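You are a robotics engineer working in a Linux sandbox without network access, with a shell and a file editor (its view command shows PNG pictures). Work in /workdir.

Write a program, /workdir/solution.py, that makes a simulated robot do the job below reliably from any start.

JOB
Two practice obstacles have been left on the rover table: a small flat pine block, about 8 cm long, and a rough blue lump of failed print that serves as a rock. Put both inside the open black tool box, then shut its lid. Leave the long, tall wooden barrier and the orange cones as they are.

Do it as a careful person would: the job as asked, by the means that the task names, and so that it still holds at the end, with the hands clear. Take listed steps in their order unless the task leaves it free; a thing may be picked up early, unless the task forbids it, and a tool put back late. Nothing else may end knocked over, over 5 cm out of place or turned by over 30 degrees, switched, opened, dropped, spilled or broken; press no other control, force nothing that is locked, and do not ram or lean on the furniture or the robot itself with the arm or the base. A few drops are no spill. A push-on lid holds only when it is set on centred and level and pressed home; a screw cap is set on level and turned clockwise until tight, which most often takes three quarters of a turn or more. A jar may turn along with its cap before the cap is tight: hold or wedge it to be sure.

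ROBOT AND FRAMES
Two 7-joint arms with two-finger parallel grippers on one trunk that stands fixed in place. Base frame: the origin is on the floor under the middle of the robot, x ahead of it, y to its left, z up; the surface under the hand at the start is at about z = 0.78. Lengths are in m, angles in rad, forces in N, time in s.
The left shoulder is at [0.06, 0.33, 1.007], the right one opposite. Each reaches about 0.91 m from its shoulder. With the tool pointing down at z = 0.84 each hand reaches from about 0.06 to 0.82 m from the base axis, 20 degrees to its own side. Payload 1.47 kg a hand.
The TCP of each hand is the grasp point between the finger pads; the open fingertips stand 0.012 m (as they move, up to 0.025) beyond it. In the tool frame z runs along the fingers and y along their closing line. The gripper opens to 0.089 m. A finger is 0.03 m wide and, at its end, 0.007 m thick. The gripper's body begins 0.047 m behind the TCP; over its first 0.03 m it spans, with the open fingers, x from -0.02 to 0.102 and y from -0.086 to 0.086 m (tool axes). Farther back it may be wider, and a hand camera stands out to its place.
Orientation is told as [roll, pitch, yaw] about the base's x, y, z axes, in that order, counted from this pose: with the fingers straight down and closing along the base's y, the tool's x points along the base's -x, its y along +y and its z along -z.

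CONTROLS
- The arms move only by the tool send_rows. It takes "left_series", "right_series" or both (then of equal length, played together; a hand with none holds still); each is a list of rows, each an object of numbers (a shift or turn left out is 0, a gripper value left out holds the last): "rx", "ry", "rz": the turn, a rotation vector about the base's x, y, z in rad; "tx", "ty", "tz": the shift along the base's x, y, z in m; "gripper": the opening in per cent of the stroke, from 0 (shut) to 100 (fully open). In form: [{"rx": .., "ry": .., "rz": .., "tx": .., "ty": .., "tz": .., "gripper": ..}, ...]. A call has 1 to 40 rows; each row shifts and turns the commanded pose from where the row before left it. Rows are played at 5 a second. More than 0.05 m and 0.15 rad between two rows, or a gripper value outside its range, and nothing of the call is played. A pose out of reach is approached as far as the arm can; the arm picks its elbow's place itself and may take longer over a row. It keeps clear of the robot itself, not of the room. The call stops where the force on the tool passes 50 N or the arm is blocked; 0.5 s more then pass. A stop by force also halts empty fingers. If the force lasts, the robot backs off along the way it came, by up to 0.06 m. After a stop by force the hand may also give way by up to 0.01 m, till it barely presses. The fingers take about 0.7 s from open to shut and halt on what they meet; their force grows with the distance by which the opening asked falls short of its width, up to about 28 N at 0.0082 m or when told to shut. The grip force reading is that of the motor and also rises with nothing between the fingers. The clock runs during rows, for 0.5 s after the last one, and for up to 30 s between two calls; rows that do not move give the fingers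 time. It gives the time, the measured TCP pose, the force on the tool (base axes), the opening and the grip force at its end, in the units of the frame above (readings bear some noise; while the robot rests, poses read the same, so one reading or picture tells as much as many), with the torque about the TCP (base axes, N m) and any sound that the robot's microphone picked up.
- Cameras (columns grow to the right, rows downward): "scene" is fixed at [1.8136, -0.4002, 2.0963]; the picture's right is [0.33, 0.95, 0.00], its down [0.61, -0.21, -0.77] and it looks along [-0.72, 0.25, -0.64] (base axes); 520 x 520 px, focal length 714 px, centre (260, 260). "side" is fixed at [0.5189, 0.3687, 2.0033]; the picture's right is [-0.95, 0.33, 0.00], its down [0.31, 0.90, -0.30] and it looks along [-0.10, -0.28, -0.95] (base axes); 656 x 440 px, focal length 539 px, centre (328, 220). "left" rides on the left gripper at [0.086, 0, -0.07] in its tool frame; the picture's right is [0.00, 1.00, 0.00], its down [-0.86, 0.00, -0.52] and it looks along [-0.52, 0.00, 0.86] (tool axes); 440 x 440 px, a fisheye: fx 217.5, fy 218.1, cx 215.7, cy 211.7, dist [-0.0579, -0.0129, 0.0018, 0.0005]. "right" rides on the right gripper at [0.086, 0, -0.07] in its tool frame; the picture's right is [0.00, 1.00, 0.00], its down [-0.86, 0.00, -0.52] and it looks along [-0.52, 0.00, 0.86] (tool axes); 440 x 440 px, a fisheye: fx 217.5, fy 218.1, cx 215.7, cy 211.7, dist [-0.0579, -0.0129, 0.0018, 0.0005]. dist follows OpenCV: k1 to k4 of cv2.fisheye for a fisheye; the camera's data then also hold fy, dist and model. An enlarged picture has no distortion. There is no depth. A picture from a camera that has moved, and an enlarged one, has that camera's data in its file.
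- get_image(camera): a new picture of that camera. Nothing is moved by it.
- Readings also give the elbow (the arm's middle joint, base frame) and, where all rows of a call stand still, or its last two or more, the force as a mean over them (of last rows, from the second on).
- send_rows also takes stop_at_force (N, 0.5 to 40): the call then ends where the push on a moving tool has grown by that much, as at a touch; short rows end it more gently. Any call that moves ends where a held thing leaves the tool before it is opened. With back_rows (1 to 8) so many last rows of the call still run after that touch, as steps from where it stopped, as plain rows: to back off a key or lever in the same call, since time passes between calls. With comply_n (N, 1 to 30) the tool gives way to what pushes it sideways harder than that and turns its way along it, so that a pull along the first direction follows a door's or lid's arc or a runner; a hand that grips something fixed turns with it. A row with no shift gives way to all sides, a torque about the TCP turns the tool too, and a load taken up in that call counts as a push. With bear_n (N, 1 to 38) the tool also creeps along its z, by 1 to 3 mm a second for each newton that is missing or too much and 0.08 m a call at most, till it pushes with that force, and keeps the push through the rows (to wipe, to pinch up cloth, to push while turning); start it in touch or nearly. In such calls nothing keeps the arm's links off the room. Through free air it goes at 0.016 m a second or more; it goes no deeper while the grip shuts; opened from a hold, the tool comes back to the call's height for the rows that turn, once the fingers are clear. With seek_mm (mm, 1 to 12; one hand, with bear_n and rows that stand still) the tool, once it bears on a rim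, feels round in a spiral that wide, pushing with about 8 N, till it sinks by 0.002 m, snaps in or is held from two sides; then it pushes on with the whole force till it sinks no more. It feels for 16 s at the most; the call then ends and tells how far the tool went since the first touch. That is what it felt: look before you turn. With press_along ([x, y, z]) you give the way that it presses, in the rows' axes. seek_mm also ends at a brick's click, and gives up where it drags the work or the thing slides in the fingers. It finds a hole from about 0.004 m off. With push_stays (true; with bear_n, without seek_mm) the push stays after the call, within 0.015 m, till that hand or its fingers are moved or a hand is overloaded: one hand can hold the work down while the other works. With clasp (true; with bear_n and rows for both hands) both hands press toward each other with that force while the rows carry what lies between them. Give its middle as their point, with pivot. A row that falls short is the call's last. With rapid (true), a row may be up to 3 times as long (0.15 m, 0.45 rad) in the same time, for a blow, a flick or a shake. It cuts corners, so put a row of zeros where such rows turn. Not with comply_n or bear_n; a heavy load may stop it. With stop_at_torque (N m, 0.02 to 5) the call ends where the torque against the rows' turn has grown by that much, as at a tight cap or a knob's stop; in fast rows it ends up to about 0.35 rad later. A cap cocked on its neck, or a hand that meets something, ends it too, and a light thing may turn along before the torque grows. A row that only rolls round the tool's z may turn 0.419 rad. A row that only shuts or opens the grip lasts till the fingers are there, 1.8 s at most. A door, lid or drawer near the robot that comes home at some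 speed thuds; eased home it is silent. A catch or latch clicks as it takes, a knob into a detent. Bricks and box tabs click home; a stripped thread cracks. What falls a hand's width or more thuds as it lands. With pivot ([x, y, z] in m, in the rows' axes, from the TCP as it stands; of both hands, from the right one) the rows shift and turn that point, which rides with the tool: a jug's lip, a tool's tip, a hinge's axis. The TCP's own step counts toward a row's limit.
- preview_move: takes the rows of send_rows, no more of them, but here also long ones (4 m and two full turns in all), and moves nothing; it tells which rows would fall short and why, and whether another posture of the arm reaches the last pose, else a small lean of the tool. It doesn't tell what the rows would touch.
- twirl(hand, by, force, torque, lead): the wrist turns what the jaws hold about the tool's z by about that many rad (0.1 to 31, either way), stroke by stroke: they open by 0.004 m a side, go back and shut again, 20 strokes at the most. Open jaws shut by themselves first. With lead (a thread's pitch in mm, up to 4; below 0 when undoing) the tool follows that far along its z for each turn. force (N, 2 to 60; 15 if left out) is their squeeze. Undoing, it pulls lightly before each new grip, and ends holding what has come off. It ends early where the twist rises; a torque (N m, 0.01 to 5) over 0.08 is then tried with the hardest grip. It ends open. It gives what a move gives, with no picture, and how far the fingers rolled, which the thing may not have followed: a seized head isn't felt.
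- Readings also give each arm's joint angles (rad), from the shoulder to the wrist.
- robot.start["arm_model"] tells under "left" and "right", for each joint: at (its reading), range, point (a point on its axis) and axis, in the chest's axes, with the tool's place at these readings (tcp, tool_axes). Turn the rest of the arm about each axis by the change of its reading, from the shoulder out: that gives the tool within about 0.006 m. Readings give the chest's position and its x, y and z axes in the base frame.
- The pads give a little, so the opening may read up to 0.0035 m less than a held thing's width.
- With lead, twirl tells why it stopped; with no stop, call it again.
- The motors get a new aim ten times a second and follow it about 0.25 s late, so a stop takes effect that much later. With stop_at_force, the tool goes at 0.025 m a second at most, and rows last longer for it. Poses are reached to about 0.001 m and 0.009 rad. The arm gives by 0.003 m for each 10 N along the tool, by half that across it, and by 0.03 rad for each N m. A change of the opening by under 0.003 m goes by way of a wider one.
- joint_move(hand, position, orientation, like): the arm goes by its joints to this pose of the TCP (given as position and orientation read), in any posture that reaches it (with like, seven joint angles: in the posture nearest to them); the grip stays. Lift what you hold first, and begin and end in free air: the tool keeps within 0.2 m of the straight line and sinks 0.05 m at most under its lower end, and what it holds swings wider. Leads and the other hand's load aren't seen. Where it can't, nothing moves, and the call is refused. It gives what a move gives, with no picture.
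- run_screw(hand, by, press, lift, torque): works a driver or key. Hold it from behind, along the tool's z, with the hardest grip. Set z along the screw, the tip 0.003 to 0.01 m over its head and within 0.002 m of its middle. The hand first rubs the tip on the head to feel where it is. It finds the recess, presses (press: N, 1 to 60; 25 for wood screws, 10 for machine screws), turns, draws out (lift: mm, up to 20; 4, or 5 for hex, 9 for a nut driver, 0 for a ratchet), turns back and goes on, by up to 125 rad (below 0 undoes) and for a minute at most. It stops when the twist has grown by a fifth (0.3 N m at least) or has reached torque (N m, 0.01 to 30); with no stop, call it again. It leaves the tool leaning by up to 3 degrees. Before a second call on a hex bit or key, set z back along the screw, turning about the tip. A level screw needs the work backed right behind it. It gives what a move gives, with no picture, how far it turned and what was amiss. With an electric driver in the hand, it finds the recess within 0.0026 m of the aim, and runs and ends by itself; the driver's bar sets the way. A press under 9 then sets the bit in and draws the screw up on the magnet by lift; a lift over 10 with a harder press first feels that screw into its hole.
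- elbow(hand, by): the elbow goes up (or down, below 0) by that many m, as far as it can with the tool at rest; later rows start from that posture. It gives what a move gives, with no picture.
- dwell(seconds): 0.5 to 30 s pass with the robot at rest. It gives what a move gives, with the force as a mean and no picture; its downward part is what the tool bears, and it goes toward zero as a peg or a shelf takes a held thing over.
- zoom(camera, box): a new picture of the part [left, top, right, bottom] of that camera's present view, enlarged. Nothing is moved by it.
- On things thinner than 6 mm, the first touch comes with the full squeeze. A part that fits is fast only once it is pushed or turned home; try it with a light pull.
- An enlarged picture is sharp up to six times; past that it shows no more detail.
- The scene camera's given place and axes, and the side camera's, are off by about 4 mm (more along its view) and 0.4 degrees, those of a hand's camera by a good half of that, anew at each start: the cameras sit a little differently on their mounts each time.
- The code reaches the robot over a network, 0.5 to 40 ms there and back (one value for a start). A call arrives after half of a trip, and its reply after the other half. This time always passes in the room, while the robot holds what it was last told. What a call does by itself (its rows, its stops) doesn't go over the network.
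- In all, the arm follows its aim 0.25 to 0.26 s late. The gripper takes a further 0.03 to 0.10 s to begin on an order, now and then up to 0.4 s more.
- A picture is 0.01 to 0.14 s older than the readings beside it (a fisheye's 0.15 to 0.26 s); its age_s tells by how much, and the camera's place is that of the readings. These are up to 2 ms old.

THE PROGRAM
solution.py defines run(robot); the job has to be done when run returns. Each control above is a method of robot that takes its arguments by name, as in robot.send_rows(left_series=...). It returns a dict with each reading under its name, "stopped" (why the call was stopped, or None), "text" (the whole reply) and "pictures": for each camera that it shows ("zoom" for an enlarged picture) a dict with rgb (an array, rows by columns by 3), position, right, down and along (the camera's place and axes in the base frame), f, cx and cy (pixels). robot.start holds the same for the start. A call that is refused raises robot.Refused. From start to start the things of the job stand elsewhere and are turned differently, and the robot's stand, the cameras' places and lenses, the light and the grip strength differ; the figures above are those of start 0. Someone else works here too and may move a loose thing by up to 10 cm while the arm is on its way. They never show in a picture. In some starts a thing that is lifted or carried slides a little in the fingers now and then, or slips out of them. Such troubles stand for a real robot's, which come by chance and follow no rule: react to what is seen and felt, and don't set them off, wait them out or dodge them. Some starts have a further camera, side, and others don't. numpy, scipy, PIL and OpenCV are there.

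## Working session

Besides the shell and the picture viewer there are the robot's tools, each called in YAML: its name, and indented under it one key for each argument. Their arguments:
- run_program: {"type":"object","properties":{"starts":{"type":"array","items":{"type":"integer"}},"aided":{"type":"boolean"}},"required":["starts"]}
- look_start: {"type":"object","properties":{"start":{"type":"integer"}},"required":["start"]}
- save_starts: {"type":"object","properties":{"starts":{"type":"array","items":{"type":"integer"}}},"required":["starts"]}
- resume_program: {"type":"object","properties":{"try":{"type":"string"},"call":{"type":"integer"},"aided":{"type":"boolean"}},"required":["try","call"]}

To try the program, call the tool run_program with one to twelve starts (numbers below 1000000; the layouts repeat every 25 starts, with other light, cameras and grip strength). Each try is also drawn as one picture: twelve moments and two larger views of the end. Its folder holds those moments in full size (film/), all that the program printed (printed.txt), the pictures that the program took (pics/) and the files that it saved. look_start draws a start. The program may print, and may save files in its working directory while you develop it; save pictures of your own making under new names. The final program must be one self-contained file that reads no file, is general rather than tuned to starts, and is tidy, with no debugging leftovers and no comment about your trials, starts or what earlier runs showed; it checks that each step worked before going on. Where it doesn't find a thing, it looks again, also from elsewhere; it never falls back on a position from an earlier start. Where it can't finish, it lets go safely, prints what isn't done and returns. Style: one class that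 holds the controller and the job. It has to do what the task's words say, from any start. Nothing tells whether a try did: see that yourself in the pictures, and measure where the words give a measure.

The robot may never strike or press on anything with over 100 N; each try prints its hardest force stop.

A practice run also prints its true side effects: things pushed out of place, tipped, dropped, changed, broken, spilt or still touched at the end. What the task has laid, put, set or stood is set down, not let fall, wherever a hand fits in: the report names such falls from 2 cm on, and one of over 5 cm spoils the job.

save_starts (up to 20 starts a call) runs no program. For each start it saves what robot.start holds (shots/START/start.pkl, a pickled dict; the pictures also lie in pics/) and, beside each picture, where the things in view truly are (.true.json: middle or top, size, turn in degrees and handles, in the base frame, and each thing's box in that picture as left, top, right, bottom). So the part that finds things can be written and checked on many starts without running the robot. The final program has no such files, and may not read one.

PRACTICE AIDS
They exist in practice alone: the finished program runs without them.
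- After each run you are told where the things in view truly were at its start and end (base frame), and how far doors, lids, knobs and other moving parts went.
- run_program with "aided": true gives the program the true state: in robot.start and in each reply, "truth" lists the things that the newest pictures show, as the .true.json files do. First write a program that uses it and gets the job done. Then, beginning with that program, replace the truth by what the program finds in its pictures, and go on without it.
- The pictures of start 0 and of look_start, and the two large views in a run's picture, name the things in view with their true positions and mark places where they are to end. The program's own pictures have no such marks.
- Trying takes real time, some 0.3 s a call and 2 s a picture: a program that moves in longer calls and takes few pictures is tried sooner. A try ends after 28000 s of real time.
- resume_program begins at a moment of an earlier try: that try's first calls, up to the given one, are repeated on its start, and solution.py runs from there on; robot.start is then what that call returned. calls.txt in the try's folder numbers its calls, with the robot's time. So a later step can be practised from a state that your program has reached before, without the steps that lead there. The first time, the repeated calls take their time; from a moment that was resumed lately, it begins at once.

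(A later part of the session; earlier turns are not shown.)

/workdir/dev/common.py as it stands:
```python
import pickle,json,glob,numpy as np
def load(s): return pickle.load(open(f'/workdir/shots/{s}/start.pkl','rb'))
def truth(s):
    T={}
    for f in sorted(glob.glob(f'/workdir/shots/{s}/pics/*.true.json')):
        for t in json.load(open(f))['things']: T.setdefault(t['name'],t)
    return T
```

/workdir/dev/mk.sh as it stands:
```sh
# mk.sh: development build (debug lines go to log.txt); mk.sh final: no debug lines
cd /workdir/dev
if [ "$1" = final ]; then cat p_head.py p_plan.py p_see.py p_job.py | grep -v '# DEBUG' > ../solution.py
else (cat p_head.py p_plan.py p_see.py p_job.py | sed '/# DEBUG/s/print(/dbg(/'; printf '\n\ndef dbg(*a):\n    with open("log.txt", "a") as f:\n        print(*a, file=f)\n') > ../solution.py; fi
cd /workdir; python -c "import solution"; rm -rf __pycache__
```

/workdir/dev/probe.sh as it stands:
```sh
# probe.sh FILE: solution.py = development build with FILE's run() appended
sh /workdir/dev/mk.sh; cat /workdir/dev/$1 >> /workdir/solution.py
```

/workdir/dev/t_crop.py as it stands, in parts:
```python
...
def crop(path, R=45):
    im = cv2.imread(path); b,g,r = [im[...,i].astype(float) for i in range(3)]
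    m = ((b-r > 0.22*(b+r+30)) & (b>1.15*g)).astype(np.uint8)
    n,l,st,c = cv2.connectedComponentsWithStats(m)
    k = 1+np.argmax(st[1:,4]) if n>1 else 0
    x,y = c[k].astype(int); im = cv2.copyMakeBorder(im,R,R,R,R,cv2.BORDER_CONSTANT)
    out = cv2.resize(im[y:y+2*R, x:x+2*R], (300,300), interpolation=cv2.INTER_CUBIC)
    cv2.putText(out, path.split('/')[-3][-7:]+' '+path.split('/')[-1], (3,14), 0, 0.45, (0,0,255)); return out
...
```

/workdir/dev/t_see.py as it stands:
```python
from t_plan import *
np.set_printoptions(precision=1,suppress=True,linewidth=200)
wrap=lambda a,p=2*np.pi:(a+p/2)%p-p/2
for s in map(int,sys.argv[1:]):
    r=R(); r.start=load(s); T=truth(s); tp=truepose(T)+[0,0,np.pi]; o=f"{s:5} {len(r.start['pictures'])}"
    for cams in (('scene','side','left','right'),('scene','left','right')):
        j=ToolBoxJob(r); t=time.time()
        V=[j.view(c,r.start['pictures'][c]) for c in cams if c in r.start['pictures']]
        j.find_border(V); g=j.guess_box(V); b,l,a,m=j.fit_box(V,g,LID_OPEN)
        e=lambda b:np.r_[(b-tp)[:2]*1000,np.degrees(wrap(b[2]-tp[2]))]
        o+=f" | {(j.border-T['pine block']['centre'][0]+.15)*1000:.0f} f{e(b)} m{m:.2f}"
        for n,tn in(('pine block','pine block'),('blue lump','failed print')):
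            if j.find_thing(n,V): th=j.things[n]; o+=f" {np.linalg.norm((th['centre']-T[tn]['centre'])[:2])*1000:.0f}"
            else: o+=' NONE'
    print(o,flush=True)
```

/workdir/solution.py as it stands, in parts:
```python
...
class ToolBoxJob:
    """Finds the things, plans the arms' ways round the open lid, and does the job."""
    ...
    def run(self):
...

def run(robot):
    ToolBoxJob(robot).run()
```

View /workdir/runs/039_start57/film.png

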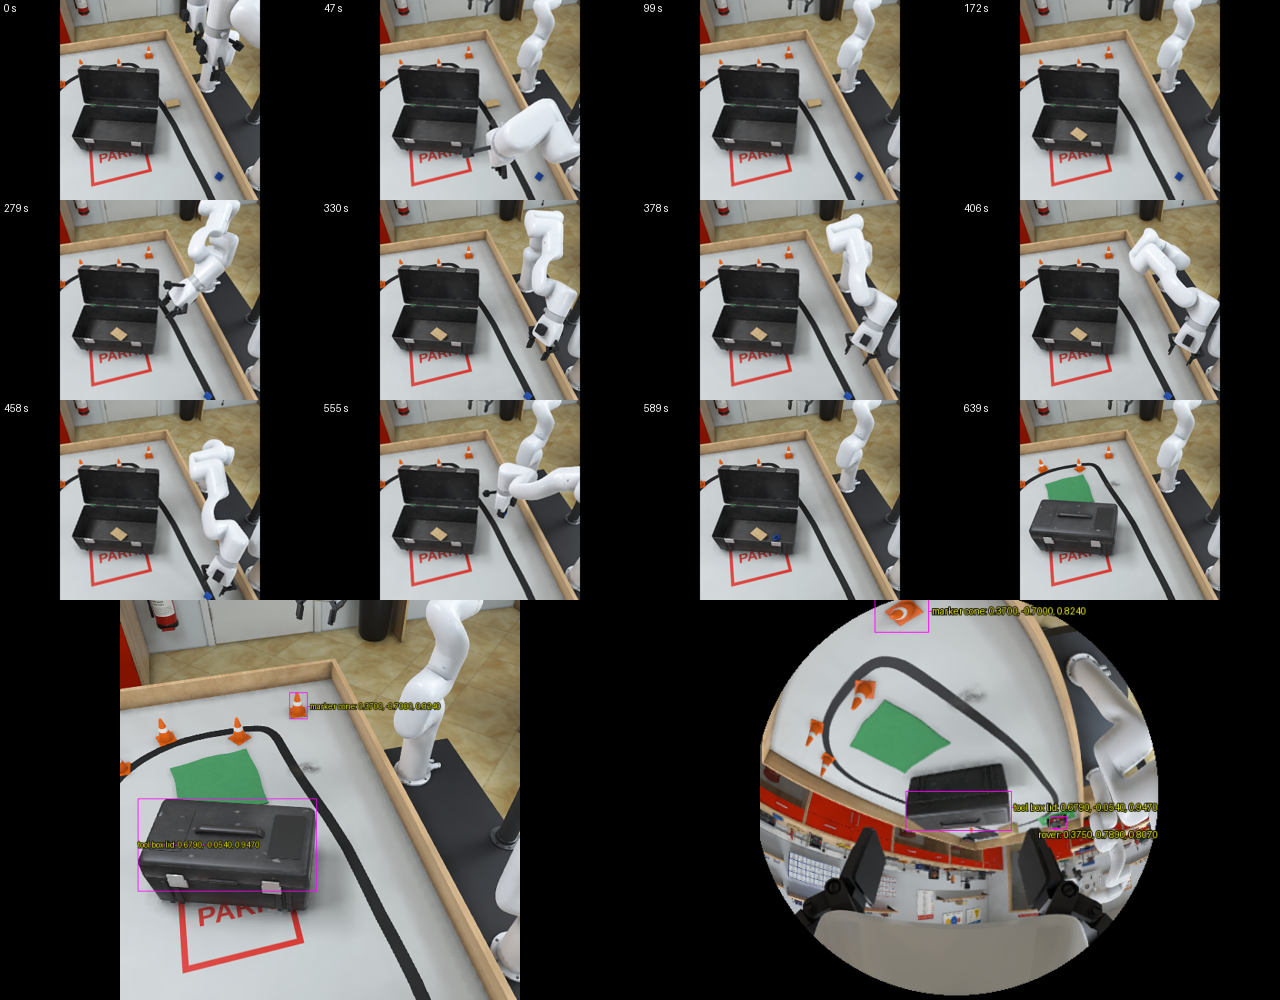

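```bash
cd /workdir; ls runs/039_start57/pics | tail -30; cat runs/039_start57/pics/$(ls runs/039_start57/pics | grep json | tail -1) | head -c 600; echo; sed -n 1,60p dev/t_inbox.py
```

```text
430_right.json
430_right.png
431_left.json
431_left.png
432_side.json
432_side.png
450_scene.json
450_scene.png
451_right.json
451_right.png
452_left.json
452_left.png
453_side.json
453_side.png
463_scene.json
463_scene.png
464_right.json
464_right.png
465_left.json
465_left.png
466_side.json
466_side.png
472_scene.json
472_scene.png
473_right.json
473_right.png
474_left.json
474_left.png
475_side.json
475_side.png
{"position": [0.6121, 0.0594, 2.033], "right": [-0.4971, 0.8677, 0.0], "down": [0.861, 0.4933, -0.1236], "along": [-0.1072, -0.0614, -0.9923], "f": 484.4, "cx": 328.0, "cy": 220.0, "age_s": 0.1}
from t_plan import *
rng=np.random.default_rng(int(sys.argv[1]))
for s in map(int,sys.argv[2:]):
  out=f'{s:2}'
  for n,tilt in ((BLOCK,0),(LUMP,0),(LUMP,2.0)):
    j=mk(s); th=j.things[n]; o,a=j.box_frame(); del j.things[LUMP if n==BLOCK else BLOCK]
    loc=np.array([rng.uniform(-.13,.13),rng.uniform(-.06,.06)*(.6 if n==BLOCK else 1),.795])
    th.update(centre=o+a@loc,yaw=rng.uniform(-np.pi,np.pi),tilt=tilt)
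    g=j.choose_grasp(n,0) or j.choose_grasp(n,SKEW)
    out+=f" | {n[:4]}{'T' if tilt else ' '} {loc[:2]} "+('NONE' if not g else f"{g['hand'][0]} {g['room']*1000:.0f} sk{g['params'][4]:.2f}")
  print(out,flush=True)
```

```bash
cd /workdir; export OMP_NUM_THREADS=1 OPENBLAS_NUM_THREADS=1; cat > dev/sheet.py <<'E'
"""Contact sheet: per try, the last picture that shows the box open with its floor in view, and the last scene picture."""
import sys, glob, json, os, numpy as np, cv2
sys.path.insert(0,'/workdir')
from PIL import Image, ImageDraw
import solution as S
J=S.ToolBoxJob
out=sys.argv[1]; runs=sys.argv[2:]
tiles=[]
for r in runs:
    pics=sorted(glob.glob(r+'/pics/*.png'), key=lambda p:int(os.path.basename(p).split('_')[0]))
    num=lambda p:int(os.path.basename(p).split('_')[0])
    nums={num(p) for p in pics}
    # single-camera looks = close looks by a hand
    singles=[p for p in pics if num(p)-1 not in nums and num(p)+1 not in nums and num(p)>0]
    last=singles[-1]
    scene=[p for p in pics if p.endswith('scene.png')]
    after=[p for p in scene if num(p)>num(last)]
    row=[last, after[0], scene[-1]]
    side=[p for p in pics if p.endswith('side.png') and num(p)>num(last)]
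    if side: row[1]=side[0]
    ims=[]
    for p in row:
        im=Image.open(p).convert('RGB'); w,h=im.size; m=min(w,h)
        im=im.crop(((w-m)//2,(h-m)//2,(w+m)//2,(h+m)//2)).resize((260,260),Image.LANCZOS)
        ImageDraw.Draw(im).text((3,3),r.split('start')[-1]+' '+os.path.basename(p),fill=(255,255,0))
        ims.append(np.array(im))
    tiles.append(np.hstack(ims))
if len(tiles)%2: tiles.append(np.zeros_like(tiles[0]))
Image.fromarray(np.vstack([np.hstack(tiles[i:i+2]) for i in range(0,len(tiles),2)])).save(out)
E
python dev/sheet.py view/f39a.png runs/039_start{45,46,47,48,49,51}; python dev/sheet.py view/f39b.png runs/039_start{52,53,55,57,58,61}; rm -rf __pycache__
```

```text
(no output)
```

View /workdir/view/f39a.png

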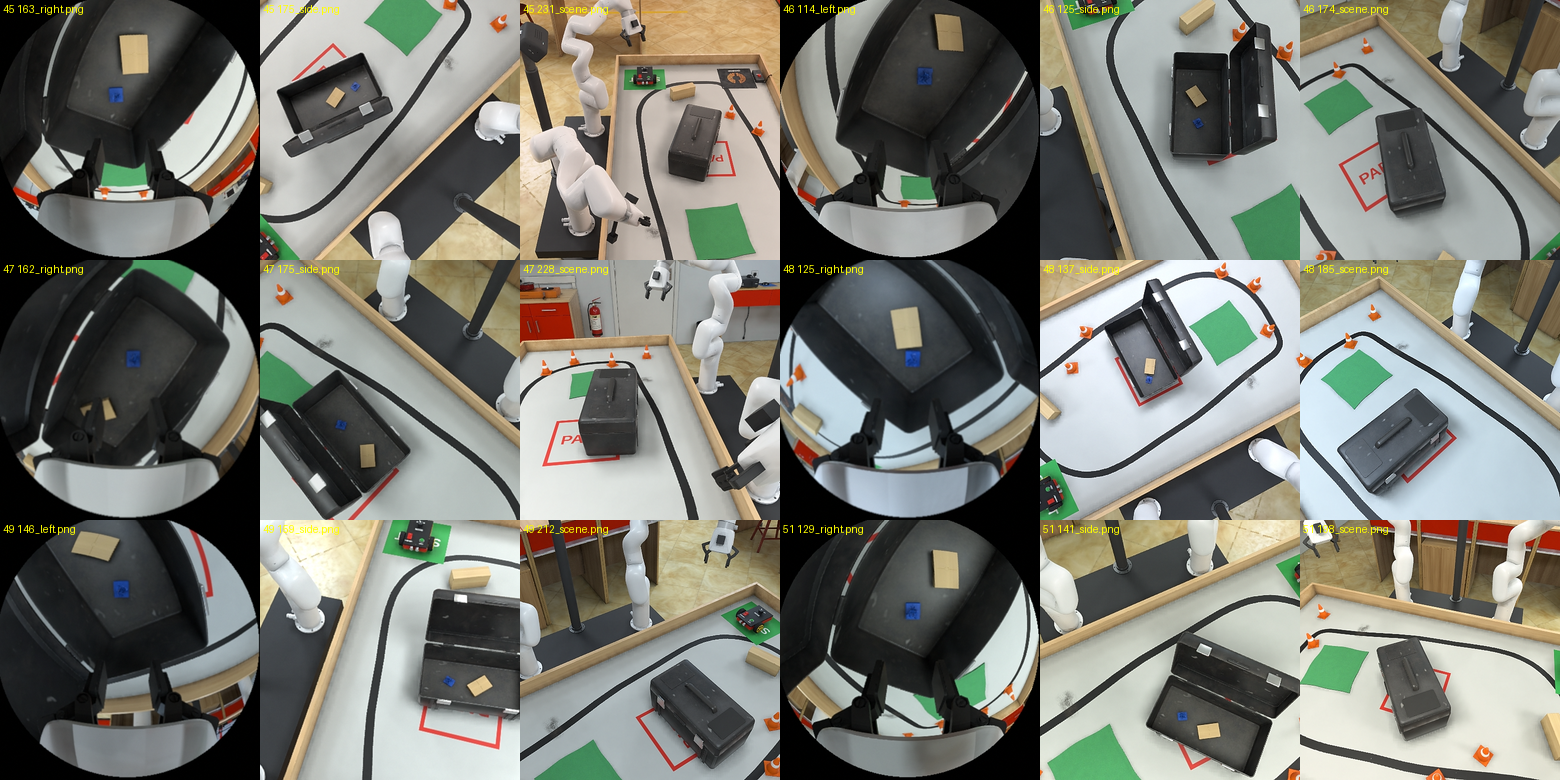

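View /workdir/view/f39b.png

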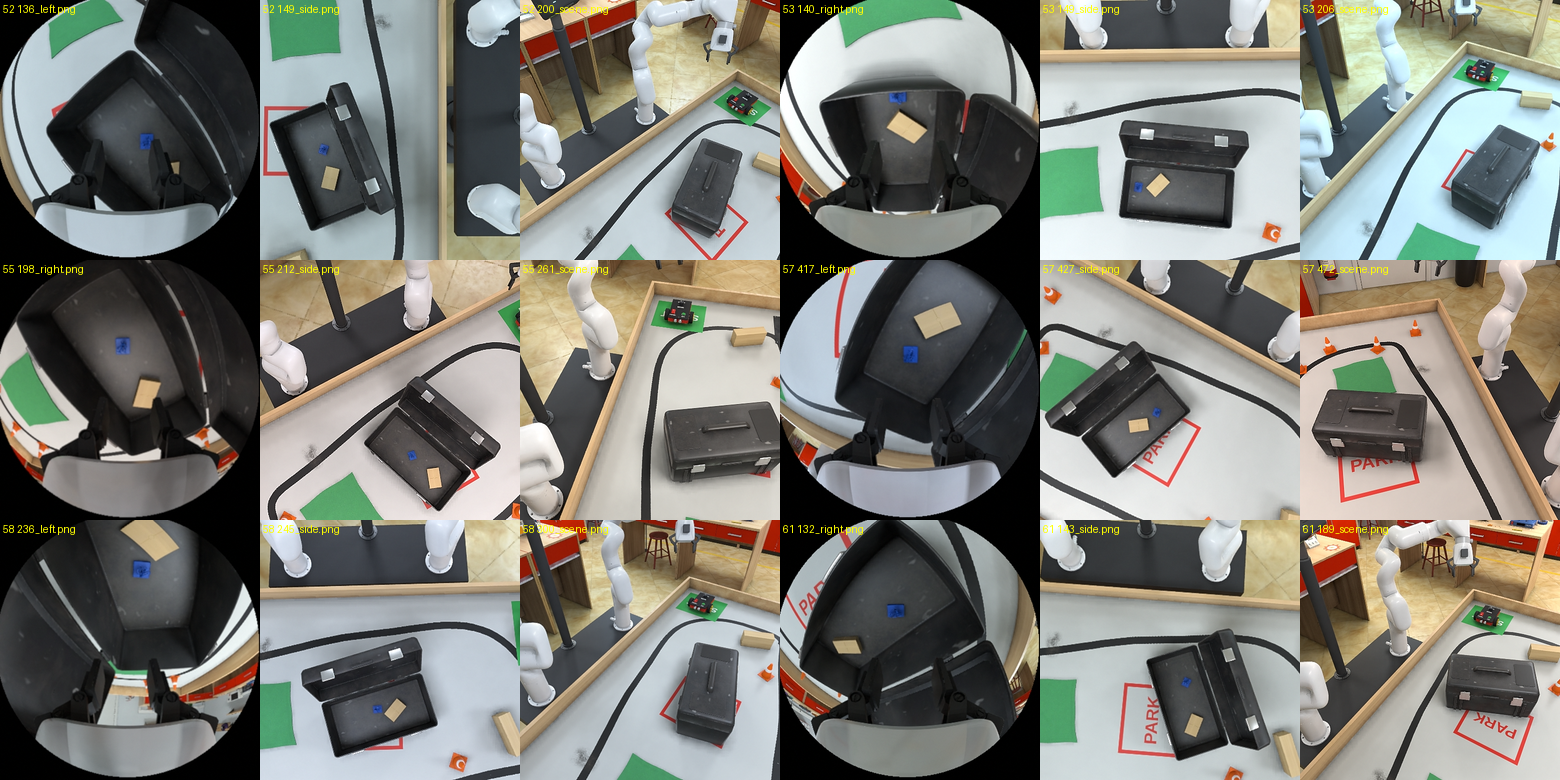

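```bash
cd /workdir; for d in runs/*_start*; do s=${d##*start}; if ls $d/pics 2>/dev/null | grep -q scene; then if ls $d/pics | grep -q side; then :; else echo -n "$s "; fi; fi; done; echo; echo shots:; for d in shots/*; do if ls $d/pics | grep -q side; then :; else echo -n "${d##*/} "; fi; done; echo; ls shots | sort -n | tr '\n' ' '; echo; echo tried:; ls runs | sed 's/.*start//' | sort -n | uniq | tr '\n' ' '
```

```text
shots:

0 1 2 3 4 5 6 7 8 9 10 11 12 13 14 15 16 17 18 19 20 21 22 23 24 1000 2001 3002 4003 5004 6005 7006 8007 9008 10009 11010 12011 13012 14013 15014 16015 17016 18017 19018 20019 
tried:
0 1 2 3 5 6 7 8 9 10 11 12 13 14 16 18 19 20 21 22 23 24 25 26 27 28 29 30 31 32 33 34 35 36 37 38 39 40 41 42 43 44 45 46 47 48 49 50 51 52 53 54 55 56 57 58 59 60 61 65 76 77 78 80 82 83 86 87 88 89 91 92 101 102 103 108 111 112 113 114 118 119 128 1019 
```

```bash
cd /workdir; for d in runs/*_start*; do a=$(ls $d/pics 2>/dev/null | grep -c "scene.png"); b=$(ls $d/pics 2>/dev/null | grep -c "side.png"); if [ $a -gt 3 ] && [ $b -lt 2 ]; then echo -n "${d##*/}($a,$b) "; fi; done; echo; grep -l '"side"' runs/*/solution.py | sed 's/_start.*//' | uniq | tr '\n' ' '; echo; grep -n "side" dev/t_see.py dev/common.py dev/t_plan.py | head
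```

```text
025_start11(16,1) 025_start12(16,1) 025_start14(19,1) 025_start2(16,1) 
runs/016 runs/025 
dev/t_see.py:6:    for cams in (('scene','side','left','right'),('scene','left','right')):
```

```bash
cd /workdir; grep -n '"side"' runs/025_start2/solution.py; sh dev/mk.sh; python - <<'E'
s=open('/workdir/solution.py').read()
old="def run(robot):\n    ToolBoxJob(robot).run()"
assert old in s
open('/workdir/solution.py','w').write(s.replace(old,'def run(robot):\n    robot.start["pictures"].pop("side", None)\n    ToolBoxJob(robot).run()'))
E
tail -12 solution.py
```

```text
1192:    robot.start["pictures"].pop("side", None)
        else:
            print("Both things are in the tool box and its lid is shut.")


def run(robot):
    robot.start["pictures"].pop("side", None)
    ToolBoxJob(robot).run()


def dbg(*a):
    with open("log.txt", "a") as f:
        print(*a, file=f)
```

run_program:
  starts: [62,63,64,66,67,68,69,70,71,72,73,74]

```text
start 62: the program ran to its end; ended at 222 s after 156 calls; force stops 0; side effects: none; picture: runs/040_start62/film.png
truly, at the start (base frame, m): pine block middle [0.39, -0.25, 0.789], turned -180.0 degrees; tool box top [0.761, -0.127, 0.784], turned -171.0 degrees; failed print middle [0.473, 0.311, 0.792], turned -167.0 degrees; tool box lid middle [0.788, -0.3, 0.997], turned to 105.0 degrees (shut 0.0, open 105.0)
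truly, at the end (base frame, m): pine block middle [0.817, -0.137, 0.793], turned 40.0 degrees; tool box top [0.763, -0.139, 0.784], turned -171.0 degrees; failed print middle [0.697, -0.171, 0.796], turned 154.0 degrees; tool box lid middle [0.763, -0.138, 0.947], turned to -0.0 degrees (shut 0.0, open 105.0); rover power switch middle [0.392, 0.704, 0.836], turned to -12.0 degrees (shut -12.0, open 12.0); rover go button middle [0.45, 0.695, 0.838], slid to -0.0 (shut 0.0, open 0.003); rover right wheel middle [0.357, 0.71, 0.812], turned to 0.0 degrees (shut 0.0, open 360.0); rover mode dial middle [0.425, 0.785, 0.844], turned to 0.0 degrees (shut 0.0, open 60.0); rover middle [0.425, 0.739, 0.807], turned 0.0 degrees; marker cone middle [0.42, -0.75, 0.824], turned -95.0 degrees; rover left wheel middle [0.493, 0.71, 0.812], turned to 0.0 degrees (shut 0.0, open 360.0)
truly, parts that move: tool box lid turns from 0 (shut) to 105 (open) degrees: 105 at the start, -0 to 105 on the way, -0 at the end; rover go button slides from 0 (shut) to 3 (open) mm: -0 at the start, -0 to -0 on the way, -0 at the end; rover power switch turns from -12 (shut) to 12 (open) degrees: -12 at the start, -12 to -12 on the way, -12 at the end; rover right wheel turns from 0 (shut) to 360 (open) degrees: 0 at the start, 0 to 0 on the way, 0 at the end; rover mode dial turns from 0 (shut) to 60 (open) degrees: 0 at the start, 0 to 0 on the way, 0 at the end; rover left wheel turns from 0 (shut) to 360 (open) degrees: 0 at the start, 0 to 0 on the way, 0 at the end
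Both things are in the tool box and its lid is shut.

start 63: the program ran to its end; ended at 242 s after 165 calls; force stops 0; side effects: none; picture: runs/040_start63/film.png
truly, at the start (base frame, m): pine block middle [0.34, -0.15, 0.789], turned 180.0 degrees; tool box top [0.705, 0.058, 0.784], turned 69.0 degrees; failed print middle [0.336, 0.298, 0.792], turned 94.0 degrees; tool box lid middle [0.541, 0.119, 0.997], turned to 105.0 degrees (shut 0.0, open 105.0)
truly, at the end (base frame, m): pine block middle [0.695, -0.004, 0.793], turned -145.0 degrees; tool box top [0.71, 0.056, 0.784], turned 70.0 degrees; failed print middle [0.631, -0.042, 0.796], turned -156.0 degrees; tool box lid middle [0.711, 0.056, 0.947], turned to -0.0 degrees (shut 0.0, open 105.0); marker cone middle [0.37, -0.65, 0.824], turned -95.0 degrees; rover go button middle [0.4, 0.795, 0.838], slid to -0.0 (shut 0.0, open 0.003); rover power switch middle [0.342, 0.804, 0.836], turned to -12.0 degrees (shut -12.0, open 12.0)
truly, parts that move: tool box lid turns from 0 (shut) to 105 (open) degrees: 105 at the start, -0 to 105 on the way, -0 at the end; rover go button slides from 0 (shut) to 3 (open) mm: -0 at the start, -0 to -0 on the way, -0 at the end; rover power switch turns from -12 (shut) to 12 (open) degrees: -12 at the start, -12 to -12 on the way, -12 at the end
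Both things are in the tool box and its lid is shut.

start 64: the program ran to its end; ended at 571 s after 336 calls; force stops 0; side effects: none; picture: runs/040_start64/film.png
truly, at the start (base frame, m): pine block middle [0.34, -0.25, 0.789], turned -180.0 degrees; tool box top [0.781, -0.021, 0.784], turned 70.0 degrees; failed print middle [0.479, 0.237, 0.792], turned 29.0 degrees; tool box lid middle [0.617, 0.038, 0.997], turned to 105.0 degrees (shut 0.0, open 105.0)
truly, at the end (base frame, m): pine block middle [0.743, -0.09, 0.793], turned 120.0 degrees; tool box top [0.783, -0.021, 0.784], turned 70.0 degrees; failed print middle [0.807, -0.094, 0.796], turned -159.0 degrees; tool box lid middle [0.784, -0.022, 0.947], turned to -0.0 degrees (shut 0.0, open 105.0); rover power switch middle [0.342, 0.704, 0.836], turned to -12.0 degrees (shut -12.0, open 12.0); rover go button middle [0.4, 0.695, 0.838], slid to -0.0 (shut 0.0, open 0.003); rover right wheel middle [0.307, 0.71, 0.812], turned to 0.0 degrees (shut 0.0, open 360.0); rover mode dial middle [0.375, 0.785, 0.844], turned to 0.0 degrees (shut 0.0, open 60.0); rover middle [0.375, 0.739, 0.807], turned 0.0 degrees; rover left wheel middle [0.443, 0.71, 0.812], turned to 0.0 degrees (shut 0.0, open 360.0); marker cone middle [0.37, -0.75, 0.824], turned -95.0 degrees
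truly, parts that move: tool box lid turns from 0 (shut) to 105 (open) degrees: 105 at the start, -0 to 105 on the way, -0 at the end; rover go button slides from 0 (shut) to 3 (open) mm: -0 at the start, -0 to -0 on the way, -0 at the end; rover power switch turns from -12 (shut) to 12 (open) degrees: -12 at the start, -12 to -12 on the way, -12 at the end; rover right wheel turns from 0 (shut) to 360 (open) degrees: 0 at the start, 0 to 0 on the way, 0 at the end; rover mode dial turns from 0 (shut) to 60 (open) degrees: 0 at the start, 0 to 0 on the way, 0 at the end; rover left wheel turns from 0 (shut) to 360 (open) degrees: 0 at the start, 0 to 0 on the way, 0 at the end
The blue lump is not in the fingers; looking for it again.
The blue lump is not in the fingers; looking for it again.
The blue lump is not in the fingers; looking for it again.
Both things are in the tool box and its lid is shut.

start 66: the program ran to its end; ended at 236 s after 162 calls; force stops 0; side effects: none; picture: runs/040_start66/film.png
truly, at the start (base frame, m): pine block middle [0.34, -0.15, 0.789], turned -180.0 degrees; tool box top [0.681, 0.107, 0.784], turned 144.0 degrees; failed print middle [0.423, 0.389, 0.792], turned 113.0 degrees; tool box lid middle [0.579, -0.035, 0.997], turned to 105.0 degrees (shut 0.0, open 105.0)
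truly, at the end (base frame, m): pine block middle [0.753, 0.048, 0.793], turned -70.0 degrees; tool box top [0.68, 0.105, 0.784], turned 144.0 degrees; failed print middle [0.626, 0.125, 0.796], turned -69.0 degrees; tool box lid middle [0.681, 0.105, 0.947], turned to -0.0 degrees (shut 0.0, open 105.0); marker cone middle [0.37, -0.65, 0.824], turned -95.0 degrees; rover go button middle [0.4, 0.795, 0.838], slid to -0.0 (shut 0.0, open 0.003); rover power switch middle [0.342, 0.804, 0.836], turned to -12.0 degrees (shut -12.0, open 12.0)
truly, parts that move: tool box lid turns from 0 (shut) to 105 (open) degrees: 105 at the start, -0 to 105 on the way, -0 at the end; rover go button slides from 0 (shut) to 3 (open) mm: -0 at the start, -0 to -0 on the way, -0 at the end; rover power switch turns from -12 (shut) to 12 (open) degrees: -12 at the start, -12 to -12 on the way, -12 at the end; rover left wheel turns from 0 (shut) to 360 (open) degrees: 0 at the start, 0 to 0 on the way, 0 at the end; rover right wheel turns from 0 (shut) to 360 (open) degrees: 0 at the start, 0 to 0 on the way, 0 at the end
Both things are in the tool box and its lid is shut.

start 67: the program ran to its end; ended at 235 s after 164 calls; force stops 0; side effects: none; picture: runs/040_start67/film.png
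truly, at the start (base frame, m): pine block middle [0.34, -0.2, 0.789], turned 180.0 degrees; tool box top [0.642, 0.097, 0.784], turned -15.0 degrees; failed print middle [0.406, 0.337, 0.792], turned -81.0 degrees; tool box lid middle [0.688, 0.265, 0.997], turned to 105.0 degrees (shut 0.0, open 105.0)
truly, at the end (base frame, m): pine block middle [0.741, 0.068, 0.793], turned -163.0 degrees; tool box top [0.642, 0.097, 0.784], turned -15.0 degrees; failed print middle [0.561, 0.124, 0.796], turned 137.0 degrees; tool box lid middle [0.642, 0.096, 0.947], turned to -0.0 degrees (shut 0.0, open 105.0); rover power switch middle [0.342, 0.754, 0.836], turned to -12.0 degrees (shut -12.0, open 12.0); rover go button middle [0.4, 0.745, 0.838], slid to -0.0 (shut 0.0, open 0.003); marker cone middle [0.37, -0.7, 0.824], turned -95.0 degrees; rover right wheel middle [0.307, 0.76, 0.812], turned to 0.0 degrees (shut 0.0, open 360.0); rover mode dial middle [0.375, 0.835, 0.844], turned to 0.0 degrees (shut 0.0, open 60.0); rover middle [0.375, 0.789, 0.807], turned 0.0 degrees; rover left wheel middle [0.443, 0.76, 0.812], turned to 0.0 degrees (shut 0.0, open 360.0)
truly, parts that move: tool box lid turns from 0 (shut) to 105 (open) degrees: 105 at the start, -0 to 105 on the way, -0 at the end; rover power switch turns from -12 (shut) to 12 (open) degrees: -12 at the start, -12 to -12 on the way, -12 at the end; rover right wheel turns from 0 (shut) to 360 (open) degrees: 0 at the start, 0 to 0 on the way, 0 at the end; rover mode dial turns from 0 (shut) to 60 (open) degrees: 0 at the start, 0 to 0 on the way, 0 at the end; rover left wheel turns from 0 (shut) to 360 (open) degrees: 0 at the start, 0 to 0 on the way, 0 at the end; rover go button slides from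 0 (shut) to 3 (open) mm: -0 at the start, -0 to -0 on the way, -0 at the end
Both things are in the tool box and its lid is shut.

start 68: the program ran to its end; ended at 270 s after 178 calls; force stops 0; side effects: none; picture: runs/040_start68/film.png
truly, at the start (base frame, m): pine block middle [0.34, -0.25, 0.789], turned 180.0 degrees; tool box top [0.655, -0.049, 0.784], turned 12.0 degrees; failed print middle [0.291, 0.276, 0.792], turned -11.0 degrees; tool box lid middle [0.619, 0.122, 0.997], turned to 105.0 degrees (shut 0.0, open 105.0)
truly, at the end (base frame, m): pine block middle [0.749, -0.035, 0.793], turned -20.0 degrees; tool box top [0.654, -0.044, 0.784], turned 11.0 degrees; failed print middle [0.553, -0.069, 0.796], turned 162.0 degrees; tool box lid middle [0.654, -0.045, 0.947], turned to -0.0 degrees (shut 0.0, open 105.0); rover power switch middle [0.342, 0.704, 0.836], turned to -12.0 degrees (shut -12.0, open 12.0); rover go button middle [0.4, 0.695, 0.838], slid to -0.0 (shut 0.0, open 0.003); rover right wheel middle [0.307, 0.71, 0.812], turned to 0.0 degrees (shut 0.0, open 360.0); rover middle [0.375, 0.739, 0.807], turned 0.0 degrees; rover left wheel middle [0.443, 0.71, 0.812], turned to 0.0 degrees (shut 0.0, open 360.0); marker cone middle [0.37, -0.75, 0.824], turned -95.0 degrees
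truly, parts that move: tool box lid turns from 0 (shut) to 105 (open) degrees: 105 at the start, -0 to 105 on the way, -0 at the end; rover go button slides from 0 (shut) to 3 (open) mm: -0 at the start, -0 to -0 on the way, -0 at the end; rover power switch turns from -12 (shut) to 12 (open) degrees: -12 at the start, -12 to -12 on the way, -12 at the end; rover right wheel turns from 0 (shut) to 360 (open) degrees: 0 at the start, 0 to 0 on the way, 0 at the end; rover left wheel turns from 0 (shut) to 360 (open) degrees: 0 at the start, 0 to 0 on the way, 0 at the end; rover mode dial turns from 0 (shut) to 60 (open) degrees: 0 at the start, 0 to 0 on the way, 0 at the end
Both things are in the tool box and its lid is shut.

start 69: the program ran to its end; ended at 418 s after 279 calls; force stops 0; side effects: none; picture: runs/040_start69/film.png
truly, at the start (base frame, m): pine block middle [0.39, -0.25, 0.789], turned 180.0 degrees; tool box top [0.718, 0.047, 0.784], turned -151.0 degrees; failed print middle [0.453, 0.115, 0.792], turned 3.0 degrees; tool box lid middle [0.803, -0.106, 0.997], turned to 105.0 degrees (shut 0.0, open 105.0)
truly, at the end (base frame, m): pine block middle [0.305, -0.283, 0.789], turned -178.0 degrees; tool box top [0.718, 0.047, 0.784], turned -151.0 degrees; failed print middle [0.78, 0.063, 0.796], turned 177.0 degrees; tool box lid middle [0.803, -0.106, 0.997], turned to 105.0 degrees (shut 0.0, open 105.0); rover right wheel middle [0.357, 0.71, 0.812], turned to 0.0 degrees (shut 0.0, open 360.0); rover middle [0.425, 0.739, 0.807], turned 0.0 degrees; marker cone middle [0.42, -0.75, 0.824], turned -95.0 degrees; rover left wheel middle [0.493, 0.71, 0.812], turned to 0.0 degrees (shut 0.0, open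 360.0)
truly, parts that move: tool box lid turns from 0 (shut) to 105 (open) degrees: 105 at the start, 105 to 105 on the way, 105 at the end; rover power switch turns from -12 (shut) to 12 (open) degrees: -12 at the start, -12 to -12 on the way, -12 at the end; rover right wheel turns from 0 (shut) to 360 (open) degrees: 0 at the start, 0 to 0 on the way, 0 at the end; rover mode dial turns from 0 (shut) to 60 (open) degrees: 0 at the start, 0 to 0 on the way, 0 at the end; rover left wheel turns from 0 (shut) to 360 (open) degrees: 0 at the start, 0 to 0 on the way, 0 at the end; rover go button slides from 0 (shut) to 3 (open) mm: -0 at the start, -0 to -0 on the way, -0 at the end
Not done: pine block not in the tool box; its lid is left open.

start 70: the program ran to its end; ended at 301 s after 198 calls; force stops 0; side effects: none; picture: runs/040_start70/film.png
truly, at the start (base frame, m): pine block middle [0.34, -0.2, 0.789], turned 180.0 degrees; tool box top [0.642, 0.094, 0.784], turned 71.0 degrees; failed print middle [0.25, 0.229, 0.792], turned -152.0 degrees; tool box lid middle [0.477, 0.151, 0.997], turned to 105.0 degrees (shut 0.0, open 105.0)
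truly, at the end (base frame, m): pine block middle [0.64, 0.094, 0.793], turned -75.0 degrees; tool box top [0.641, 0.094, 0.784], turned 71.0 degrees; failed print middle [0.612, 0.0, 0.796], turned -81.0 degrees; tool box lid middle [0.642, 0.093, 0.947], turned to -0.0 degrees (shut 0.0, open 105.0); rover power switch middle [0.342, 0.754, 0.836], turned to -12.0 degrees (shut -12.0, open 12.0); rover go button middle [0.4, 0.745, 0.838], slid to -0.0 (shut 0.0, open 0.003); marker cone middle [0.37, -0.7, 0.824], turned -95.0 degrees; rover right wheel middle [0.307, 0.76, 0.812], turned to 0.0 degrees (shut 0.0, open 360.0); rover mode dial middle [0.375, 0.835, 0.844], turned to 0.0 degrees (shut 0.0, open 60.0); rover middle [0.375, 0.789, 0.807], turned 0.0 degrees; rover left wheel middle [0.443, 0.76, 0.812], turned to 0.0 degrees (shut 0.0, open 360.0)
truly, parts that move: tool box lid turns from 0 (shut) to 105 (open) degrees: 105 at the start, -0 to 105 on the way, -0 at the end; rover go button slides from 0 (shut) to 3 (open) mm: -0 at the start, -0 to -0 on the way, -0 at the end; rover power switch turns from -12 (shut) to 12 (open) degrees: -12 at the start, -12 to -12 on the way, -12 at the end; rover right wheel turns from 0 (shut) to 360 (open) degrees: 0 at the start, 0 to 0 on the way, 0 at the end; rover mode dial turns from 0 (shut) to 60 (open) degrees: 0 at the start, 0 to 0 on the way, 0 at the end; rover left wheel turns from 0 (shut) to 360 (open) degrees: 0 at the start, 0 to 0 on the way, 0 at the end
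The pine block is not in the fingers; looking for it again.
Both things are in the tool box and its lid is shut.

start 71: the program ran to its end; ended at 278 s after 181 calls; force stops 0; side effects: none; picture: runs/040_start71/film.png
truly, at the start (base frame, m): pine block middle [0.39, -0.2, 0.789], turned 180.0 degrees; tool box top [0.647, 0.133, 0.784], turned -113.0 degrees; failed print middle [0.402, 0.331, 0.792], turned 10.0 degrees; tool box lid middle [0.808, 0.065, 0.997], turned to 105.0 degrees (shut 0.0, open 105.0)
truly, at the end (base frame, m): pine block middle [0.676, 0.215, 0.793], turned 34.0 degrees; tool box top [0.645, 0.13, 0.784], turned -112.0 degrees; failed print middle [0.634, 0.11, 0.796], turned 97.0 degrees; tool box lid middle [0.644, 0.131, 0.947], turned to -0.0 degrees (shut 0.0, open 105.0); rover power switch middle [0.392, 0.754, 0.836], turned to -12.0 degrees (shut -12.0, open 12.0); rover go button middle [0.45, 0.745, 0.838], slid to -0.0 (shut 0.0, open 0.003); marker cone middle [0.42, -0.7, 0.824], turned -95.0 degrees; rover right wheel middle [0.357, 0.76, 0.812], turned to 0.0 degrees (shut 0.0, open 360.0); rover middle [0.425, 0.789, 0.807], turned 0.0 degrees
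truly, parts that move: tool box lid turns from 0 (shut) to 105 (open) degrees: 105 at the start, -0 to 105 on the way, -0 at the end; rover power switch turns from -12 (shut) to 12 (open) degrees: -12 at the start, -12 to -12 on the way, -12 at the end; rover go button slides from 0 (shut) to 3 (open) mm: -0 at the start, -0 to -0 on the way, -0 at the end; rover right wheel turns from 0 (shut) to 360 (open) degrees: 0 at the start, 0 to 0 on the way, 0 at the end; rover mode dial turns from 0 (shut) to 60 (open) degrees: 0 at the start, 0 to 0 on the way, 0 at the end; rover left wheel turns from 0 (shut) to 360 (open) degrees: 0 at the start, 0 to 0 on the way, 0 at the end
The pine block is not in the fingers; looking for it again.
Both things are in the tool box and its lid is shut.

start 72: the program ran to its end; ended at 304 s after 201 calls; force stops 0; side effects: none; picture: runs/040_start72/film.png
truly, at the start (base frame, m): pine block middle [0.34, -0.2, 0.789], turned 180.0 degrees; tool box top [0.579, -0.034, 0.784], turned -94.0 degrees; failed print middle [0.419, 0.34, 0.792], turned -135.0 degrees; tool box lid middle [0.753, -0.047, 0.997], turned to 105.0 degrees (shut 0.0, open 105.0)
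truly, at the end (base frame, m): pine block middle [0.574, -0.13, 0.793], turned 120.0 degrees; tool box top [0.577, -0.034, 0.784], turned -94.0 degrees; failed print middle [0.573, -0.011, 0.796], turned -66.0 degrees; tool box lid middle [0.576, -0.034, 0.947], turned to -0.0 degrees (shut 0.0, open 105.0); rover power switch middle [0.342, 0.754, 0.836], turned to -12.0 degrees (shut -12.0, open 12.0); rover go button middle [0.4, 0.745, 0.838], slid to -0.0 (shut 0.0, open 0.003); marker cone middle [0.37, -0.7, 0.824], turned -95.0 degrees; rover right wheel middle [0.307, 0.76, 0.812], turned to 0.0 degrees (shut 0.0, open 360.0); rover mode dial middle [0.375, 0.835, 0.844], turned to 0.0 degrees (shut 0.0, open 60.0); rover middle [0.375, 0.789, 0.807], turned 0.0 degrees; rover left wheel middle [0.443, 0.76, 0.812], turned to 0.0 degrees (shut 0.0, open 360.0)
truly, parts that move: tool box lid turns from 0 (shut) to 105 (open) degrees: 105 at the start, -0 to 105 on the way, -0 at the end; rover go button slides from 0 (shut) to 3 (open) mm: -0 at the start, -0 to -0 on the way, -0 at the end; rover power switch turns from -12 (shut) to 12 (open) degrees: -12 at the start, -12 to -12 on the way, -12 at the end; rover right wheel turns from 0 (shut) to 360 (open) degrees: 0 at the start, 0 to 0 on the way, 0 at the end; rover mode dial turns from 0 (shut) to 60 (open) degrees: 0 at the start, 0 to 0 on the way, 0 at the end; rover left wheel turns from 0 (shut) to 360 (open) degrees: 0 at the start, 0 to 0 on the way, 0 at the end
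The blue lump is not in the fingers; looking for it again.
Both things are in the tool box and its lid is shut.

start 73: the program ran to its end; ended at 216 s after 151 calls; force stops 0; side effects: none; picture: runs/040_start73/film.png
truly, at the start (base frame, m): pine block middle [0.34, -0.25, 0.789], turned 180.0 degrees; tool box top [0.776, -0.008, 0.784], turned -179.0 degrees; failed print middle [0.395, 0.097, 0.792], turned -72.0 degrees; tool box lid middle [0.778, -0.183, 0.997], turned to 105.0 degrees (shut 0.0, open 105.0)
truly, at the end (base frame, m): pine block middle [0.736, -0.029, 0.793], turned -34.0 degrees; tool box top [0.774, -0.012, 0.784], turned -179.0 degrees; failed print middle [0.654, -0.005, 0.796], turned -36.0 degrees; tool box lid middle [0.774, -0.011, 0.947], turned to -0.0 degrees (shut 0.0, open 105.0); rover power switch middle [0.342, 0.704, 0.836], turned to -12.0 degrees (shut -12.0, open 12.0); rover go button middle [0.4, 0.695, 0.838], slid to -0.0 (shut 0.0, open 0.003); rover right wheel middle [0.307, 0.71, 0.812], turned to 0.0 degrees (shut 0.0, open 360.0); rover middle [0.375, 0.739, 0.807], turned 0.0 degrees; rover left wheel middle [0.443, 0.71, 0.812], turned to 0.0 degrees (shut 0.0, open 360.0); marker cone middle [0.37, -0.75, 0.824], turned -95.0 degrees
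truly, parts that move: tool box lid turns from 0 (shut) to 105 (open) degrees: 105 at the start, -0 to 105 on the way, -0 at the end; rover go button slides from 0 (shut) to 3 (open) mm: -0 at the start, -0 to -0 on the way, -0 at the end; rover power switch turns from -12 (shut) to 12 (open) degrees: -12 at the start, -12 to -12 on the way, -12 at the end; rover right wheel turns from 0 (shut) to 360 (open) degrees: 0 at the start, 0 to 0 on the way, 0 at the end; rover mode dial turns from 0 (shut) to 60 (open) degrees: 0 at the start, 0 to 0 on the way, 0 at the end; rover left wheel turns from 0 (shut) to 360 (open) degrees: 0 at the start, 0 to 0 on the way, 0 at the end
Both things are in the tool box and its lid is shut.

start 74: the program ran to its end; ended at 263 s after 180 calls; force stops 0; side effects: none; picture: runs/040_start74/film.png
truly, at the start (base frame, m): pine block middle [0.39, -0.15, 0.789], turned 180.0 degrees; tool box top [0.768, 0.174, 0.784], turned 5.0 degrees; failed print middle [0.382, 0.386, 0.792], turned -138.0 degrees; tool box lid middle [0.752, 0.348, 0.997], turned to 105.0 degrees (shut 0.0, open 105.0)
truly, at the end (base frame, m): pine block middle [0.794, 0.174, 0.793], turned -138.0 degrees; tool box top [0.77, 0.167, 0.784], turned 6.0 degrees; failed print middle [0.687, 0.162, 0.796], turned 37.0 degrees; tool box lid middle [0.77, 0.166, 0.947], turned to -0.0 degrees (shut 0.0, open 105.0); marker cone middle [0.42, -0.65, 0.824], turned -95.0 degrees; rover power switch middle [0.392, 0.804, 0.836], turned to -12.0 degrees (shut -12.0, open 12.0); rover go button middle [0.45, 0.795, 0.838], slid to -0.0 (shut 0.0, open 0.003)
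truly, parts that move: tool box lid turns from 0 (shut) to 105 (open) degrees: 105 at the start, -0 to 105 on the way, -0 at the end; rover power switch turns from -12 (shut) to 12 (open) degrees: -12 at the start, -12 to -12 on the way, -12 at the end; rover go button slides from 0 (shut) to 3 (open) mm: -0 at the start, -0 to -0 on the way, -0 at the end; rover right wheel turns from 0 (shut) to 360 (open) degrees: 0 at the start, 0 to 0 on the way, 0 at the end; rover left wheel turns from 0 (shut) to 360 (open) degrees: 0 at the start, 0 to 0 on the way, 0 at the end; rover mode dial turns from 0 (shut) to 60 (open) degrees: 0 at the start, 0 to 0 on the way, 0 at the end
Both things are in the tool box and its lid is shut.
```

```bash
cd /workdir; grep -v "^route\|^box" runs/040_start69/log.txt | cut -c1-260 | head -60
```

```text
find pine block [('right', [1.03, 0.761], 0.59), ('right', [0.389, -0.254], 0.09), ('left', [0.391, -0.255], 0.15), ('right', [1.022, 0.765], 0.69), ('right', [0.389, -0.251], 0.09), ('left', [0.391, -0.257], 0.15), ('scene', [0.382, -0.248], 0.01), ('right', 
find blue lump [('right', [0.451, 0.112], 0.03), ('left', [0.452, 0.114], 0.06), ('right', [0.451, 0.116], 0.06), ('left', [0.452, 0.111], 0.06), ('scene', [0.445, 0.118], 0.04), ('right', [0.454, 0.117], 0.22), ('left', [0.452, 0.11], 0.09)]
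pine block left grasp 0.042 [ 0.76  0.   -0.    0.    0.  ] 0.021
pine block right grasp 0.043 [ 0.93 -0.11 -0.01 -0.01  0.  ] 0.019
close pine block [([0.389, -0.2495], 0, [0.084, 0.054])]
   -> [ 0.389  -0.2495]
  adjust 0.0015 room 0.0417 0.0417 miss [0.]
close pine block []
lifted 56.6 0.0887 [0.7, 0.1, -0.1]
find pine block [('scene', [0.293, -0.282], 0.05), ('right', [1.08, 0.155], 0.67), ('right', [1.078, 0.537], 0.55), ('right', [0.304, -0.284], 0.1), ('left', [0.3, -0.288], 0.12)]
pine block left grasp 0.025 [ 0.95 -0.11  0.    0.01  0.  ] 0.023
pine block right grasp 0.027 [ 0.91 -0.31 -0.01  0.01  0.  ] 0.021
close pine block [([0.3034, -0.282], 3, [0.083, 0.055])]
   -> [ 0.3034 -0.282 ]
  adjust 0.0025 room 0.0252 0.0251 miss [0.]
close pine block []
lifted 91.0 0.0887 [-0.4, 0.9, -0.8]
find pine block [('scene', [0.293, -0.282], 0.05), ('right', [1.078, 0.155], 0.7), ('right', [1.077, 0.708], 0.5), ('right', [1.079, 0.538], 0.57), ('right', [0.304, -0.284], 0.03), ('left', [0.301, -0.29], 0.65)]
pine block left grasp 0.025 [ 0.19 -0.11 -0.01  0.    0.  ] 0.021
pine block right grasp 0.026 [ 0.88 -0.29 -0.03 -0.01  0.  ] 0.021
close pine block [([0.3031, -0.282], 2, [0.083, 0.055])]
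   -> [ 0.3031 -0.282 ]
  adjust 0.0023 room 0.025 0.0248 miss [0.]
close pine block []
lifted 123.5 0.0887 [-0.2, -0.5, 0.1]
find pine block [('scene', [0.293, -0.282], 0.05), ('right', [1.078, 0.153], 0.7), ('right', [1.077, 0.537], 0.55), ('right', [0.302, -0.284], 0.07), ('left', [0.301, -0.29], 0.65)]
find pine block []
find pine block [('left', [0.302, -0.288], 0.06)]
find pine block [('left', [0.301, -0.286], 0.13)]
find pine block [('left', [0.492, 0.738], 0.65)]
find pine block []
find pine block []
find pine block []
blue lump left grasp 0.031 [-0.97  0.   -0.    0.    0.  ] 0.027
blue lump right grasp 0.031 [-0.14  0.   -0.    0.    0.  ] 0.026
close blue lump [([0.4515, 0.1135], 0, [0.036, 0.03])]
   -> [0.4515 0.1135]
  adjust 0.0005 room 0.031 0.0314 miss [0.]
close blue lump [([0.4545, 0.114], 0, [0.037, 0.032])]
   -> [0.4545 0.114 ]
  adjust 0.003 room 0.031 0.0286 miss [0.]
at grasp [ 0.0009  0.0003 -0.0006]
width 0.0301 [-0.8, 1.3, 0.3]
lifted 277.4 0.0301 [0.0, -0.3, -0.1]
set (np.float64(0.028), array([ 0.06, -0.01,  2.59,  0.08,  0.16, -0.39, -0.03]))
  adjust 0.0006 room 0.0281 0.0281 miss [0.]
  ! 300.4 send_rows stopped in row 17 (left hand): the force on the tool changed by as much as was asked; the commanded pose now l None 0.0301 0.0887
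at floor [-0.0026 -0.0006  0.0004] [0.3, 0.5, 0.2] 0.0301
close blue lump [([0.78, 0.0655], -4, [0.041, 0.034])]
   -> [0.7808 0.0649]
find pine block [('scene', [0.293, -0.282], 0.05), ('right', [1.077, 0.538], 0.56), ('right', [0.302, -0.285], 0.08), ('left', [0.656, -0.681], 0.66), ('left', [0.302, -0.29], 0.59)]
find blue lump [('scene', [0.773, 0.063], 0.11)]
find pine block [('scene', [0.293, -0.282], 0.05), ('right', [1.077, 0.539], 0.53), ('right', [0.304, -0.285], 0.05), ('left', [0.657, -0.68], 0.64), ('left', [0.301, -0.29], 0.65)]
find pine block [('left', [0.295, -0.297], 0.46)]
find pine block []
find pine block [('right', [0.305, -0.286], 0.07)]
find pine block []
find pine block [('right', [0.295, -0.284], 0.42)]
find pine block []
find pine block []
```

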